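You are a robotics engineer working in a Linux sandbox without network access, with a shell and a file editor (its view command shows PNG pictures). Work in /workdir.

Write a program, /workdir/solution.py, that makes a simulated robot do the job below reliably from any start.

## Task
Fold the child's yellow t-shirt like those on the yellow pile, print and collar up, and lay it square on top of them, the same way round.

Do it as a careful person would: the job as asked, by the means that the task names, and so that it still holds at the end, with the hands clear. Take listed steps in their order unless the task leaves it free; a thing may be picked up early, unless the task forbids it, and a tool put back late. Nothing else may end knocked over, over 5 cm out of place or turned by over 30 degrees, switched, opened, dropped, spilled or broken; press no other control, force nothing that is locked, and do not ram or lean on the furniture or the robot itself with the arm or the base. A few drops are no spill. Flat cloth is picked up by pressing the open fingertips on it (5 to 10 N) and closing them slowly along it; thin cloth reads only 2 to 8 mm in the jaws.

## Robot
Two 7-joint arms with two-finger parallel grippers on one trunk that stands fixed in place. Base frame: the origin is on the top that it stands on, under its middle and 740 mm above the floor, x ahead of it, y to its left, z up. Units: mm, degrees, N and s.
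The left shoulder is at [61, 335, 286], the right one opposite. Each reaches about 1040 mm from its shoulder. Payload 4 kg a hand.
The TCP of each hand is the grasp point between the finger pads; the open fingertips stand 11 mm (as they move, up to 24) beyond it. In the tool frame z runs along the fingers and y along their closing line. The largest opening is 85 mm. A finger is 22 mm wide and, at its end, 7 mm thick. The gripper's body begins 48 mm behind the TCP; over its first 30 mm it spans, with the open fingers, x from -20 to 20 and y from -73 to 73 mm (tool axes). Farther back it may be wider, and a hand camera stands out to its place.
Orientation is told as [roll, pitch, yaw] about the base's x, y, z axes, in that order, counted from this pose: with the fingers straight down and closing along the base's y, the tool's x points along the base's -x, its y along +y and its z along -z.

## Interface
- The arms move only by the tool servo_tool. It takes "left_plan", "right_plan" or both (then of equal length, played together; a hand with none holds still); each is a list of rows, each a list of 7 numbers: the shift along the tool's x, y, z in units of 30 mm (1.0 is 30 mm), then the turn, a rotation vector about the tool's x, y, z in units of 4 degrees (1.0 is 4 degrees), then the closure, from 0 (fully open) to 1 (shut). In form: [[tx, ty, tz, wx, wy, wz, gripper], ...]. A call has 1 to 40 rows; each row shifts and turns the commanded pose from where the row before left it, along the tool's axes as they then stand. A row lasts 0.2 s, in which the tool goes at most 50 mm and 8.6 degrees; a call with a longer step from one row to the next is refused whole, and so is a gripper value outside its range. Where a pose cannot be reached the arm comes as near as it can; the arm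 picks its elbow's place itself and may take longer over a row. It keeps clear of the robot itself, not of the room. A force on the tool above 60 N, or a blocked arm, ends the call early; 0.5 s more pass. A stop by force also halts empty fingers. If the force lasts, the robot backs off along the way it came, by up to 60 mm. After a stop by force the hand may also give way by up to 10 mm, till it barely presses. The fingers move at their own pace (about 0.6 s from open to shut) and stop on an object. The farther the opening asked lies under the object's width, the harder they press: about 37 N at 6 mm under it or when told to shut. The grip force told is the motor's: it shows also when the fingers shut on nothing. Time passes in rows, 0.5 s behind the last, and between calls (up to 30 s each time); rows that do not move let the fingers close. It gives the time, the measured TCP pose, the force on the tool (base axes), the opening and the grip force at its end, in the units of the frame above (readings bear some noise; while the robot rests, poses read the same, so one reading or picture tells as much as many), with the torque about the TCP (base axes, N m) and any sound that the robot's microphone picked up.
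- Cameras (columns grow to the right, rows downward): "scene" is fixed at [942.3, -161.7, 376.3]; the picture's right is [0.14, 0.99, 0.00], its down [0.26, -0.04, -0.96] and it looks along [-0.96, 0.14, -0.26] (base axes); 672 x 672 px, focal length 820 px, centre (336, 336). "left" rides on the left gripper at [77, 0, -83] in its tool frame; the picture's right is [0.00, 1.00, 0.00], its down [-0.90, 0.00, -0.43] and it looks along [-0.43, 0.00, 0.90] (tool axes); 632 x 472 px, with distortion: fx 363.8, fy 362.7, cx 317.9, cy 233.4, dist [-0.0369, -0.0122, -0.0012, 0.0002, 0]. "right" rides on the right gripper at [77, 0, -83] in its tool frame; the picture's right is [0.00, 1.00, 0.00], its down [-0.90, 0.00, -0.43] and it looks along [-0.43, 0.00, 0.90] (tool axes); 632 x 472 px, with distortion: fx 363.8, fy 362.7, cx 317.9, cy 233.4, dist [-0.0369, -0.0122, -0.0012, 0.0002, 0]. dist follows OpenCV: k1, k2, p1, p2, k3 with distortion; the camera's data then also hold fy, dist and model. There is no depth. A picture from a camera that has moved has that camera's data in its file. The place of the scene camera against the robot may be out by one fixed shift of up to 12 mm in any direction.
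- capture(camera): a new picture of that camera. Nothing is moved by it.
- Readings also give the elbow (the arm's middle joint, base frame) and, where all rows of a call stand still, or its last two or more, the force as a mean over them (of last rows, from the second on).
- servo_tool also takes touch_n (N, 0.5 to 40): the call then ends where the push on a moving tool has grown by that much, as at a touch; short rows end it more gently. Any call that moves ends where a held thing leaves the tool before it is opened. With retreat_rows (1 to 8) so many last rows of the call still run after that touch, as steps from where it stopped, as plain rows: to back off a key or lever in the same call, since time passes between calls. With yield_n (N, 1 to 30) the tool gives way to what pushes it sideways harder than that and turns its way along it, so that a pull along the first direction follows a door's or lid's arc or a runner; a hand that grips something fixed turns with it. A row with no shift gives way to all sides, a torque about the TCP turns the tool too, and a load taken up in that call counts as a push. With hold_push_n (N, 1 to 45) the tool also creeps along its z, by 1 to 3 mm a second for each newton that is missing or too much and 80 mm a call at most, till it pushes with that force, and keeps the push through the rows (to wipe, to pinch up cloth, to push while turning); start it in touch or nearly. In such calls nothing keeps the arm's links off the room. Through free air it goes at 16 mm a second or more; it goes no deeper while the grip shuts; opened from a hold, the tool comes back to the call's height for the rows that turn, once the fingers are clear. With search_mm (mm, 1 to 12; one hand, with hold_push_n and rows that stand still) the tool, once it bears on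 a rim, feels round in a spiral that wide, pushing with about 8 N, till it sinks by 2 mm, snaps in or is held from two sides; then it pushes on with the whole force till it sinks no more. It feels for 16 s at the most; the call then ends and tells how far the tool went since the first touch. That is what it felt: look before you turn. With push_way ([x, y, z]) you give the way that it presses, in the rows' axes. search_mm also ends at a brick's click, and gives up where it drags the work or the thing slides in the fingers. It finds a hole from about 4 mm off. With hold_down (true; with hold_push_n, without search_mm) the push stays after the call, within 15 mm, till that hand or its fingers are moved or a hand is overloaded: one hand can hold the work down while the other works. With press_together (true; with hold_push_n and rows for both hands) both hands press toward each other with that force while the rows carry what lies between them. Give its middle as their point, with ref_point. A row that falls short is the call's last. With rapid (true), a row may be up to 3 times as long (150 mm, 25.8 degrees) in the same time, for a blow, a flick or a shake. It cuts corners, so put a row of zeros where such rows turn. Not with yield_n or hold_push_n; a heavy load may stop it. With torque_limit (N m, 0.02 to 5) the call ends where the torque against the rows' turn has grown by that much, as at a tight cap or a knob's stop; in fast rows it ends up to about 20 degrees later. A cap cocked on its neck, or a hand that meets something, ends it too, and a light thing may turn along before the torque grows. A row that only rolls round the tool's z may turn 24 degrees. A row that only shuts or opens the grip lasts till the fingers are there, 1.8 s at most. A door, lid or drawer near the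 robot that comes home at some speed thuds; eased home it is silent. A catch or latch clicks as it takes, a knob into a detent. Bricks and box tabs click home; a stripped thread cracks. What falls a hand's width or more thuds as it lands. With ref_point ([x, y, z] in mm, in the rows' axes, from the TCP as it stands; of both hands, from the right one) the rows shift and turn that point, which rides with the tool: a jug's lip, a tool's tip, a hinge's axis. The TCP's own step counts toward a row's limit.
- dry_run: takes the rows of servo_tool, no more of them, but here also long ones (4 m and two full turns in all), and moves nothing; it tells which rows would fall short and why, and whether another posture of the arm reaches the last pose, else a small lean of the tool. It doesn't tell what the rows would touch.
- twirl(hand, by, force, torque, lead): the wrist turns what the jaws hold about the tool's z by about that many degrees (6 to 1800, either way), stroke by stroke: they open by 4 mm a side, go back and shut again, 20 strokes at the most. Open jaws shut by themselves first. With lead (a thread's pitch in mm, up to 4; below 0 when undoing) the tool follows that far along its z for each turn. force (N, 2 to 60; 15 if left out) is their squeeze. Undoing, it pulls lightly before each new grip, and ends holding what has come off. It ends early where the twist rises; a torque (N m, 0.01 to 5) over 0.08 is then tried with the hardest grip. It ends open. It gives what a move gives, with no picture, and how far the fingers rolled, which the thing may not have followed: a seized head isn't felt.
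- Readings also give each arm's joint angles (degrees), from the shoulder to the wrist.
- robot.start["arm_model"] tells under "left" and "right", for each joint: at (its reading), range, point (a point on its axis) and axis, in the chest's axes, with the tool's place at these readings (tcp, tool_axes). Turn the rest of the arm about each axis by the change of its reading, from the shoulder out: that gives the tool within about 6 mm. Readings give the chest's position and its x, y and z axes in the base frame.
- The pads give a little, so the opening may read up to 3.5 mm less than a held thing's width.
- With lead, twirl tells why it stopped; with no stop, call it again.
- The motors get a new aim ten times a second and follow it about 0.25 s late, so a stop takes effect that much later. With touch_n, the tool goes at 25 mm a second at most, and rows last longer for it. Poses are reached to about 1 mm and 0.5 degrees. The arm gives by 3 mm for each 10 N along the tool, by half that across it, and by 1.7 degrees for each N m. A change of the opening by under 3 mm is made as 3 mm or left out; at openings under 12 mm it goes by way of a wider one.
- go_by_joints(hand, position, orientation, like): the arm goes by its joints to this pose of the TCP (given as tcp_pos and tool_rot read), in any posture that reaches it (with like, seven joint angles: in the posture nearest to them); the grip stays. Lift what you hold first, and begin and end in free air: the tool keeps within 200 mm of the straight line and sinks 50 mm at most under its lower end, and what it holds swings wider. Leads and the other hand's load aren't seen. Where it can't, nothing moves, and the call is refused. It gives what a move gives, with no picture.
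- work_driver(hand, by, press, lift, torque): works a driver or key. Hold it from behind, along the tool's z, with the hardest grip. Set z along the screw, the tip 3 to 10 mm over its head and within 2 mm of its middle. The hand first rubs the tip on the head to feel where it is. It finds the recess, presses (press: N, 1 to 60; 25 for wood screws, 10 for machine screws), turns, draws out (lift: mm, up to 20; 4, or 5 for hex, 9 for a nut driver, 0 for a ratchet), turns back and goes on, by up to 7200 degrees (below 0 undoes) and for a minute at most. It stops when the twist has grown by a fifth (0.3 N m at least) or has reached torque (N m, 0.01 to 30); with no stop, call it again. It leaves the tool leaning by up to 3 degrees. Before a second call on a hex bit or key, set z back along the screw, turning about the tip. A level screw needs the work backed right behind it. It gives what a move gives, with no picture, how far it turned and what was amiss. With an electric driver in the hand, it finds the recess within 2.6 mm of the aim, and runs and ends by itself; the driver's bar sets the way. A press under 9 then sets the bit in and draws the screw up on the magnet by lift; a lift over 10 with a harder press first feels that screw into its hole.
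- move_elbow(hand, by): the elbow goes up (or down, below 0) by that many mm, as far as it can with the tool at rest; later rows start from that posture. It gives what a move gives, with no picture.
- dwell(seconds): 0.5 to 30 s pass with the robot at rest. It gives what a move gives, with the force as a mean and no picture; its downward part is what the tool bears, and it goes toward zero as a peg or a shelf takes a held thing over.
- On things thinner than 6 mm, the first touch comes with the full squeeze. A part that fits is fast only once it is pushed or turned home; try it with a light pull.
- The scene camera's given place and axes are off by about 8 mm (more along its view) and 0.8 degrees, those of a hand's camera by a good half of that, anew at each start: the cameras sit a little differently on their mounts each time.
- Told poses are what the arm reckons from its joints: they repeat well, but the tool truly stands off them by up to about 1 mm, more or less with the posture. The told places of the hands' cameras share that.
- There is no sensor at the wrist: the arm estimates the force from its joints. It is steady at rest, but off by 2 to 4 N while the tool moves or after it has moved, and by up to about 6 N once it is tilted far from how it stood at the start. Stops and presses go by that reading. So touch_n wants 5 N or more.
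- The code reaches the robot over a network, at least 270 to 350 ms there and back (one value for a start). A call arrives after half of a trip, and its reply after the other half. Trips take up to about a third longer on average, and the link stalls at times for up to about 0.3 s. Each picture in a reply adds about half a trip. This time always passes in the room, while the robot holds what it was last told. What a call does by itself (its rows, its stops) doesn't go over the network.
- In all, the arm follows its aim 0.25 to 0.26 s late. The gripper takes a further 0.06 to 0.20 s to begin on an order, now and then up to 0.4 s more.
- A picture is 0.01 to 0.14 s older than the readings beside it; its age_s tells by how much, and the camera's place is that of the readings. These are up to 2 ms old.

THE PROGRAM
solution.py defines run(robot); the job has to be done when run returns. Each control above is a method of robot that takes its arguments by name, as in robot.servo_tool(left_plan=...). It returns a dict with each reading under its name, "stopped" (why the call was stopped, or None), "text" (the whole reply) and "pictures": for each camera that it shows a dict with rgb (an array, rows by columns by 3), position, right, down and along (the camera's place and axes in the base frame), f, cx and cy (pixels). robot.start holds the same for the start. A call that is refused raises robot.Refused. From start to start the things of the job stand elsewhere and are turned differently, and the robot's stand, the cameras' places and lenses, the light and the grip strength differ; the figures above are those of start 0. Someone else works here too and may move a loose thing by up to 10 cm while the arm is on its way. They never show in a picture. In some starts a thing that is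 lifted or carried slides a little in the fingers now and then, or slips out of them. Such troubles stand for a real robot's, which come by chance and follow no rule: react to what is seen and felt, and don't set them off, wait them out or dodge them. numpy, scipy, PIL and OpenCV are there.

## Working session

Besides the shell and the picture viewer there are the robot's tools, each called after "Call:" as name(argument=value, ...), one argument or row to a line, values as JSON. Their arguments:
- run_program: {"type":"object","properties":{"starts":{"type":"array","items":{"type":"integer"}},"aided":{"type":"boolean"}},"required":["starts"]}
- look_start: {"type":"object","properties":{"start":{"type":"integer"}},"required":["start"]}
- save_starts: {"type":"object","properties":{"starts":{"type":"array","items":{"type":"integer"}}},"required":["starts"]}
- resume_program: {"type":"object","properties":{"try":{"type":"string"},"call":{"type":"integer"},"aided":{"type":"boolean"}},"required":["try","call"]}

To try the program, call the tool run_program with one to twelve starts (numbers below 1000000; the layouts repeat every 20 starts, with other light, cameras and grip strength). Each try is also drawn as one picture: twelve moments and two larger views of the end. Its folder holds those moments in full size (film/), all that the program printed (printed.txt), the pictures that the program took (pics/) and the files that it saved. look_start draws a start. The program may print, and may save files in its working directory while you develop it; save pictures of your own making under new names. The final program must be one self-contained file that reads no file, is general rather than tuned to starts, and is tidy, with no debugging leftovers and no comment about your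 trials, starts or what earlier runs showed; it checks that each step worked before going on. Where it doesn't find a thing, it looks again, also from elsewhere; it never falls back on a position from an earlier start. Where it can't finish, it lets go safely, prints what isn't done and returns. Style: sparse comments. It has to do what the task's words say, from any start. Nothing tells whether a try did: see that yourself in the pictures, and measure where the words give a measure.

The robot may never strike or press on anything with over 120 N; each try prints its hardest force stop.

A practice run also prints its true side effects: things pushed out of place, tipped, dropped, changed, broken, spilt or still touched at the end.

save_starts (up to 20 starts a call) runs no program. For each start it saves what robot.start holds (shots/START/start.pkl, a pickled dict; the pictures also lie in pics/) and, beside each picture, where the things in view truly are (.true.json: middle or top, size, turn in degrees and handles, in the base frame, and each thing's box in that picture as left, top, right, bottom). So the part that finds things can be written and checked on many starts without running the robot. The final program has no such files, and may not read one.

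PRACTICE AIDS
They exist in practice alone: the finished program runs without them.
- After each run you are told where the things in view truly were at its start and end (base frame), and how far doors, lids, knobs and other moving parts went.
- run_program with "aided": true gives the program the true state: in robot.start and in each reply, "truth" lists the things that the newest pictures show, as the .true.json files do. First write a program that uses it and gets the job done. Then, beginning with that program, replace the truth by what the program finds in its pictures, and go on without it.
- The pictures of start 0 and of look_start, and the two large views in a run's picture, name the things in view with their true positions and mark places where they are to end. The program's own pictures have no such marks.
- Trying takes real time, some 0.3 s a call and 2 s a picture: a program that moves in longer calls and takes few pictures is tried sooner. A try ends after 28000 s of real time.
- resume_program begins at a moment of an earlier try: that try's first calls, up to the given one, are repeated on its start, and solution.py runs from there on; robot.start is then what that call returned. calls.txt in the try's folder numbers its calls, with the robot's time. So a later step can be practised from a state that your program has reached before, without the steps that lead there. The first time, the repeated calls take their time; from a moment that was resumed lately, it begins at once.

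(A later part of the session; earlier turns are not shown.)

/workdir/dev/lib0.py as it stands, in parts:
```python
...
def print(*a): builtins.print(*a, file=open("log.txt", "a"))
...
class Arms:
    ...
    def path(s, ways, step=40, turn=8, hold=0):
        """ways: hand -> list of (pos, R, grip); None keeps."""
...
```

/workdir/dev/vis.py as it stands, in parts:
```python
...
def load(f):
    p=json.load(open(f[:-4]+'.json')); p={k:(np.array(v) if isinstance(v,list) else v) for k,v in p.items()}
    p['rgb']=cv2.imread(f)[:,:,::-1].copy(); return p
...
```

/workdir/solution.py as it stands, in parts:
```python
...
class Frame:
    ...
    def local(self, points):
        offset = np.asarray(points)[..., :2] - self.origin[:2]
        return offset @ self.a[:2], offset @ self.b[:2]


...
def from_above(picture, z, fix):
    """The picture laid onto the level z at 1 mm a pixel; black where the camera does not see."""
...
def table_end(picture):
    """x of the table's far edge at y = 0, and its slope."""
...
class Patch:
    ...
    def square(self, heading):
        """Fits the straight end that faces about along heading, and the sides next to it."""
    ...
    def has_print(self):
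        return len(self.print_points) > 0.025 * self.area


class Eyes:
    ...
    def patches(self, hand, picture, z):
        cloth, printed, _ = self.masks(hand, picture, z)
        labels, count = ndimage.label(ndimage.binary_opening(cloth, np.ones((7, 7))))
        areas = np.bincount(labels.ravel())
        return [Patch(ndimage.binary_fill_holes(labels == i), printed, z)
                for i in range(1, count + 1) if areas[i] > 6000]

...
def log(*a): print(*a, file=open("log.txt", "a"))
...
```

View /workdir/v/b.jpg

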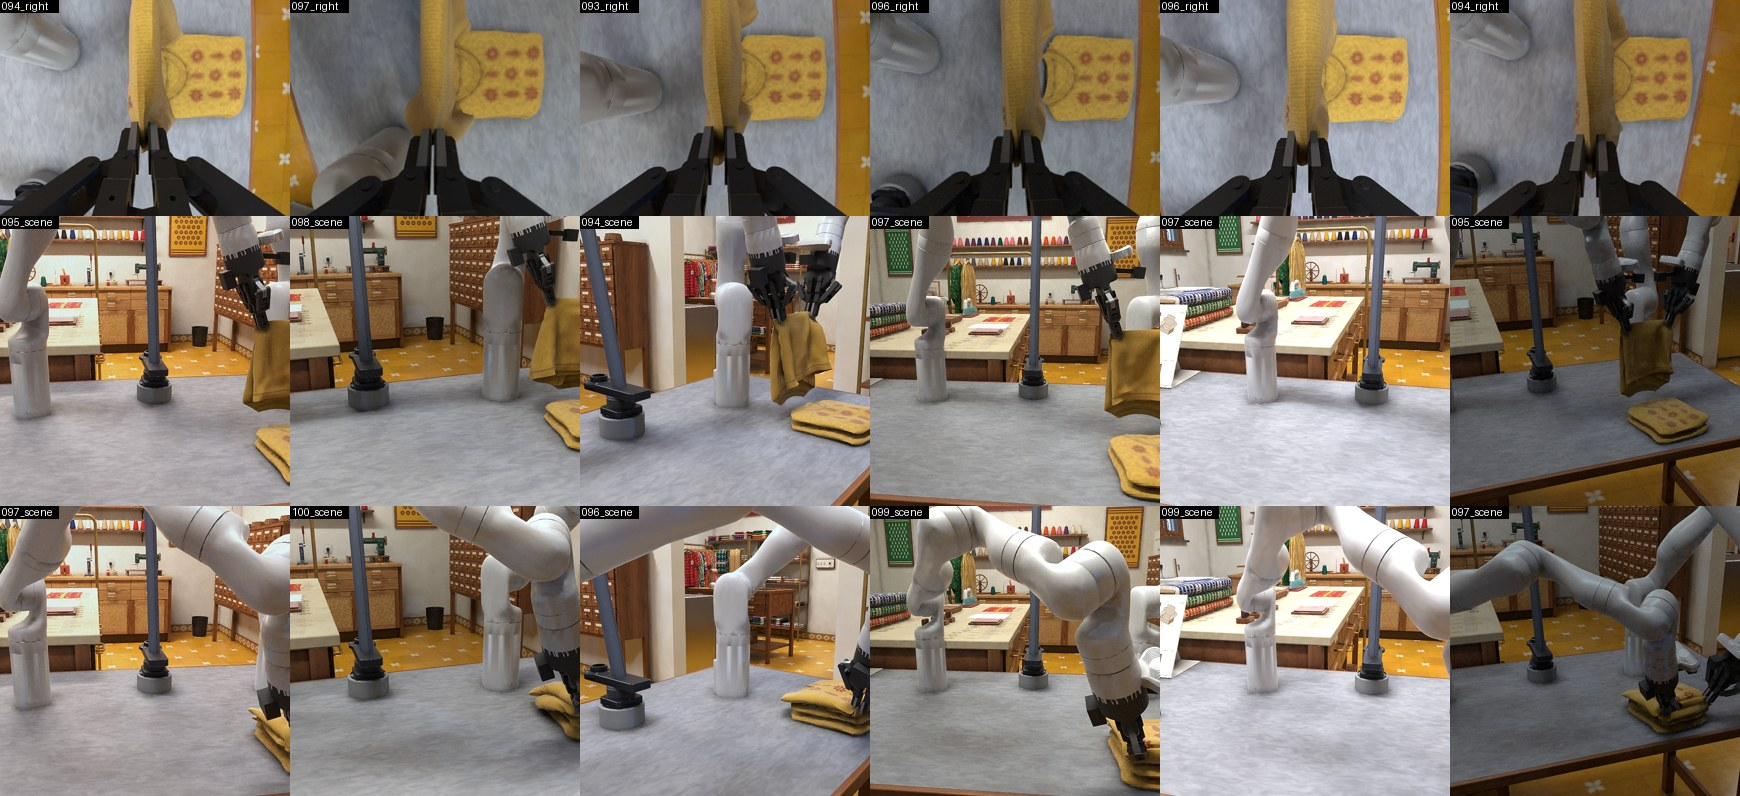

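View /workdir/v/a.jpg

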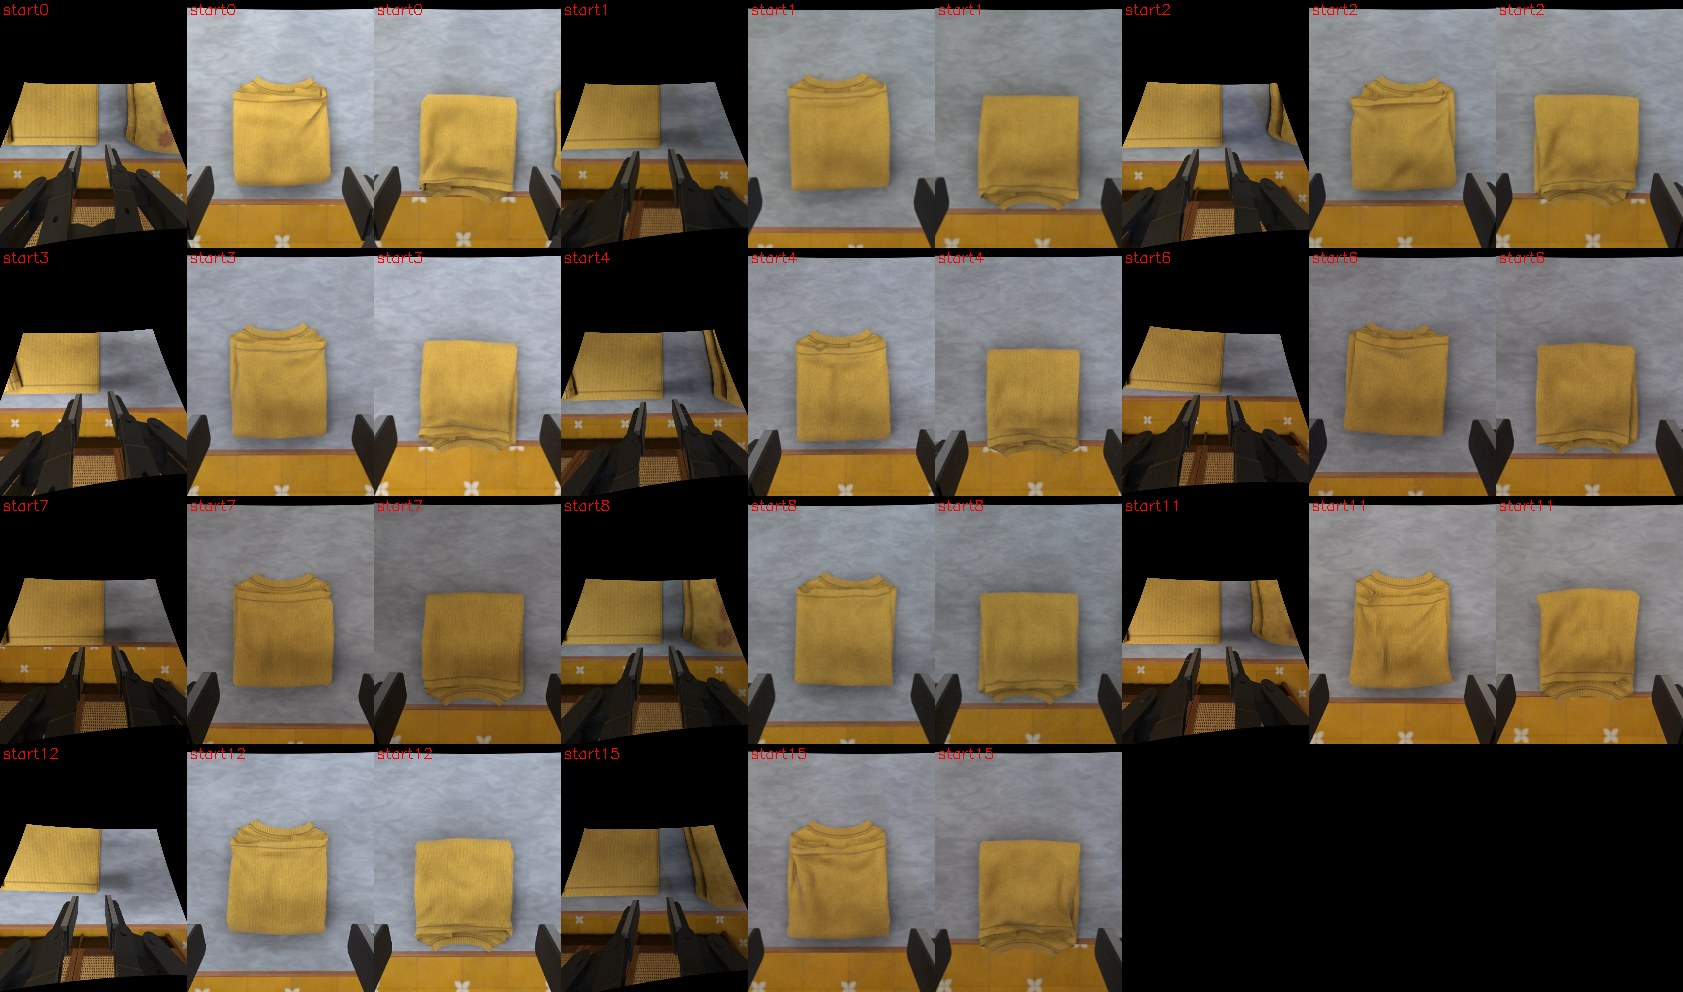

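View /workdir/runs/010_start8/film.png

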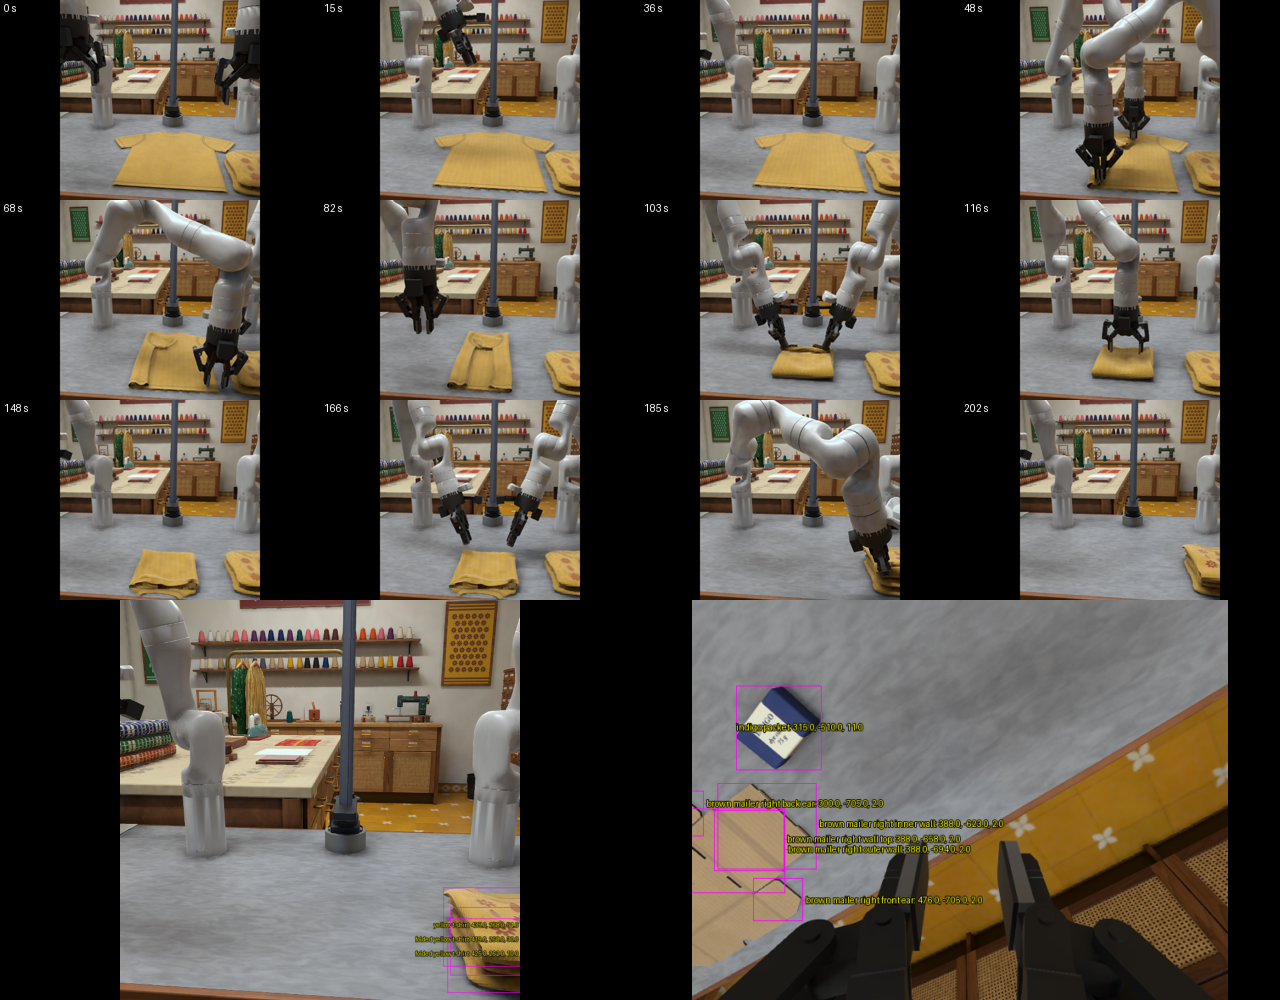

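```bash
cd /workdir && ls runs/010_start8 runs/010_start8/film; grep -A2 -E "^\[" runs/010_start8/log.txt | sed -E 's/ wall.*//' | cut -c1-150 | tail -24; cat runs/010_start8/calls.txt | awk '{printf "%s %s %s; ", $1,$2,substr($4,1,5)}'
```

```text
runs/010_start8:
calls.txt
film
film.png
log.txt
pics
printed.txt
solution.py

runs/010_start8/film:
00_0s.png
01_15s.png
02_36s.png
03_48s.png
04_68s.png
05_82s.png
06_103s.png
07_116s.png
08_148s.png
09_166s.png
10_185s.png
11_202s.png
[half] t=102.6
    left [318.2, 61.1, 44.8] [0.1, 20.9, 89.9] F [0.8, 0.5, 1.3] w 2.8 25.7 J [9.4, 37.2, -29.5, 132.5, -8.0, 2.7, 66.1]
    right [317.9, -90.4, 44.2] [-0.3, 20.8, -90.2] F [-0.9, 0.0, 0.8] w 2.8 26.1 J [3.5, 37.0, -31.0, 135.0, -10.1, 2.4, 72.5]
--
[spun] t=127.8
    left [430.5, 360.2, 240.5] [0.0, 0.0, 34.9] F [-0.3, 0.1, -1.4] w 19.6 0.0 J [-34.2, 16.5, -37.3, 103.9, 11.1, 63.3, 138.1]
    right [439.3, 0.5, 20.4] [-0.3, -0.1, 176.2] F [-1.3, 0.0, 3.9] w 85.0 0.8 J [46.3, 46.6, 8.9, 94.9, -10.6, 39.2, -35.7]
--
[down] t=169.1
    left [346.5, 75.3, 29.6] [-10.7, 20.6, 85.6] F [0.5, 0.3, 1.2] w 36.0 0.2 J [10.1, 40.0, -28.2, 137.8, -17.2, -14.0, 80.5]
    right [345.0, -75.3, 28.9] [10.9, 20.5, -86.5] F [1.0, 0.3, 3.4] w 36.0 0.1 J [11.7, 39.7, -26.9, 138.3, -15.2, -14.9, 76.8]
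[shut] t=171.2
    left [365.5, 75.6, 33.9] [-10.5, 20.7, 85.6] F [-0.6, -0.4, 2.6] w 7.3 23.0 J [8.5, 39.3, -27.4, 134.6, -16.1, -9.4, 81.2]
    right [364.1, -75.8, 34.2] [10.7, 20.6, -86.3] F [0.1, 1.7, 2.4] w 6.3 22.1 J [9.9, 38.9, -26.3, 135.2, -13.9, -10.2, 77.6]
[hang] t=179.2
    left [270.3, 347.5, 266.1] [0.3, 20.9, 89.6] F [0.7, 0.9, -0.6] w 7.3 22.4 J [-32.6, -3.8, -1.2, 122.4, -18.3, 73.8, 128.9]
    right [268.4, 196.6, 263.9] [0.1, 20.8, -90.2] F [1.4, 0.1, -1.6] w 5.9 20.7 J [50.0, 25.9, -20.2, 86.8, 1.1, 49.4, 22.3]
--
[laid] t=184.9
    left [510.0, 345.3, 77.9] [21.3, 19.8, 96.9] F [-1.1, 0.6, 1.4] w 7.3 22.4 J [-14.7, 50.7, -3.1, 79.8, -14.5, 74.0, 106.1]
    right [507.5, 194.0, 77.9] [-21.6, 19.6, -98.1] F [2.0, 1.8, -0.9] w 5.9 21.0 J [29.9, 69.1, -24.2, 41.2, -6.6, 72.9, 48.4]
[end] t=198.8
    left [447.9, 296.0, 289.9] [0.1, 25.1, 45.0] F [-0.5, 1.2, -0.6] w 85.0 0.1 J [-16.9, 27.1, -15.6, 80.9, -9.7, 91.6, 138.2]
    right [430.2, -360.2, 240.0] [0.0, 0.1, -35.1] F [0.6, 2.0, 1.2] w 30.1 0.1 J [-33.5, 16.4, -36.2, 104.0, 10.6, 63.1, 138.5]
1 2.1 go_by; 2 4.2 go_by; 3 7.7 servo; 4 8.2 captu; 5 11.2 servo; 6 11.6 captu; 7 15.2 servo; 8 15.5 captu; 9 20.3 go_by; 10 22.0 servo; 11 22.4 captu; 12 24.1 servo; 13 24.6 captu; 14 27.3 go_by; 15 30.7 servo; 16 31.1 captu; 17 35.6 go_by; 18 39.2 servo; 19 39.5 captu; 20 41.1 servo; 21 42.4 servo; 22 44.5 servo; 23 48.4 servo; 24 51.1 servo; 25 53.7 servo; 26 56.1 go_by; 27 58.1 servo; 28 58.4 captu; 29 62.2 go_by; 30 65.9 servo; 31 66.3 captu; 32 67.8 servo; 33 69.0 servo; 34 71.1 servo; 35 74.4 servo; 36 76.3 servo; 37 78.1 servo; 38 82.2 go_by; 39 84.5 servo; 40 84.9 captu; 41 88.7 go_by; 42 91.7 servo; 43 92.1 captu; 44 93.7 servo; 45 95.0 servo; 46 97.1 servo; 47 102.6 servo; 48 104.5 servo; 49 106.2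 servo; 50 110.2 go_by; 51 113.3 servo; 52 113.7 captu; 53 116.1 servo; 54 119.4 servo; 55 127.8 servo; 56 129.9 servo; 57 139.8 go_by; 58 143.3 servo; 59 143.7 captu; 60 148.1 go_by; 61 149.8 servo; 62 150.2 captu; 63 153.2 servo; 64 157.0 servo; 65 158.7 servo; 66 163.1 go_by; 67 166.1 servo; 68 166.5 captu; 69 167.8 servo; 70 169.1 servo; 71 171.2 servo; 72 179.2 servo; 73 179.6 captu; 74 180.4 captu; 75 184.9 servo; 76 185.2 captu; 77 187.8 servo; 78 190.0 servo; 79 196.4 go_by; 80 198.8 servo; 81 199.2 captu; 82 202.0 go_by; 
```

```bash
cd /workdir && grep -h PACKET runs/010_*/log.txt | awk '{printf "%s/%s ", $(NF-1), $NF}'; echo; grep -h -E "MOVED|REFUSED" runs/010_*/log.txt; cat > dev/t2.py <<'E'
import sys,glob,time; sys.path.insert(0,'/workdir'); sys.path.insert(0,'/workdir/dev')
import solution as S, numpy as np, cv2
from scipy import ndimage
from vis import load
for d in sorted(glob.glob('/workdir/runs/010_*')):
    fs=sorted(glob.glob(f'{d}/pics/*_right.png'))
    if len(fs)<12: continue
    E=S.Eyes(None); E.table=S.table_end(load(fs[1])); out=[]
    for f,hd in [(fs[-4],0),(fs[-3],180)]:
        p=load(f); q=max([q for q in E.patches('right',p,13) if not q.has_print()],key=lambda q:q.area)
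        im=S.from_above(p,13,np.zeros(6))[...,1].astype(np.float32)+5
        lines=np.abs(ndimage.gaussian_laplace(np.log(im),2.0))
        r=[]
        for k in (0,90,180,270):
            q.square(hd+k)
            a,b=q.frame.local(S.GRID)
            r.append(lines[(a<-9)&(a>-50)&(abs(b)<45)].mean()*1000)
        q.square(hd)
        out.append((np.round(r,1).tolist(), round(q.area/q.length/q.width,2)))
    print(d[-7:],out)
E
python dev/t2.py | sed 's/np.float64//g'
```

```text
200/179 175/178 201/176 203/176 211/173 187/174 201/175 200/174 209/177 181/179 204/188 178/188 202/171 174/171 200/169 171/169 197/179 192/179 203/180 203/181 202/178 200/178 
_start0 [([1.7999999523162842, 3.5999999046325684, 6.5, 1.600000023841858], (0.93)), ([1.399999976158142, 2.700000047683716, 7.5, 1.7999999523162842], (0.97))]
_start1 [([1.600000023841858, 1.600000023841858, 6.300000190734863, 1.600000023841858], (0.94)), ([1.5, 1.7999999523162842, 6.199999809265137, 1.600000023841858], (0.93))]
start11 [([2.200000047683716, 2.700000047683716, 6.400000095367432, 3.0], (0.95)), ([1.7000000476837158, 2.799999952316284, 6.900000095367432, 2.0999999046325684], (0.98))]
start12 [([1.899999976158142, 1.7000000476837158, 6.400000095367432, 1.7999999523162842], (0.94)), ([1.600000023841858, 2.0, 7.800000190734863, 1.7000000476837158], (0.93))]
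start15 [([1.899999976158142, 2.0999999046325684, 6.599999904632568, 4.199999809265137], (0.95)), ([1.7999999523162842, 2.0, 6.199999809265137, 3.5], (0.98))]
_start2 [([2.200000047683716, 2.799999952316284, 8.300000190734863, 1.7999999523162842], (0.92)), ([1.5, 3.200000047683716, 4.599999904632568, 1.5], (0.98))]
_start3 [([1.7999999523162842, 1.899999976158142, 6.800000190734863, 2.5], (0.95)), ([1.600000023841858, 1.7999999523162842, 4.699999809265137, 2.4000000953674316], (0.98))]
_start4 [([2.0, 1.7999999523162842, 7.0, 1.899999976158142], (0.95)), ([1.7000000476837158, 2.0, 3.799999952316284, 1.899999976158142], (0.99))]
_start6 [([2.0, 1.899999976158142, 6.800000190734863, 2.5999999046325684], (0.95)), ([1.7999999523162842, 1.899999976158142, 7.199999809265137, 3.5999999046325684], (0.95))]
_start7 [([2.0, 1.7999999523162842, 6.800000190734863, 2.200000047683716], (0.95)), ([1.7999999523162842, 1.7999999523162842, 6.5, 2.0999999046325684], (0.94))]
_start8 [([2.0, 2.0, 6.300000190734863, 1.7999999523162842], (0.95)), ([1.7999999523162842, 2.299999952316284, 6.300000190734863, 1.899999976158142], (0.94))]
```

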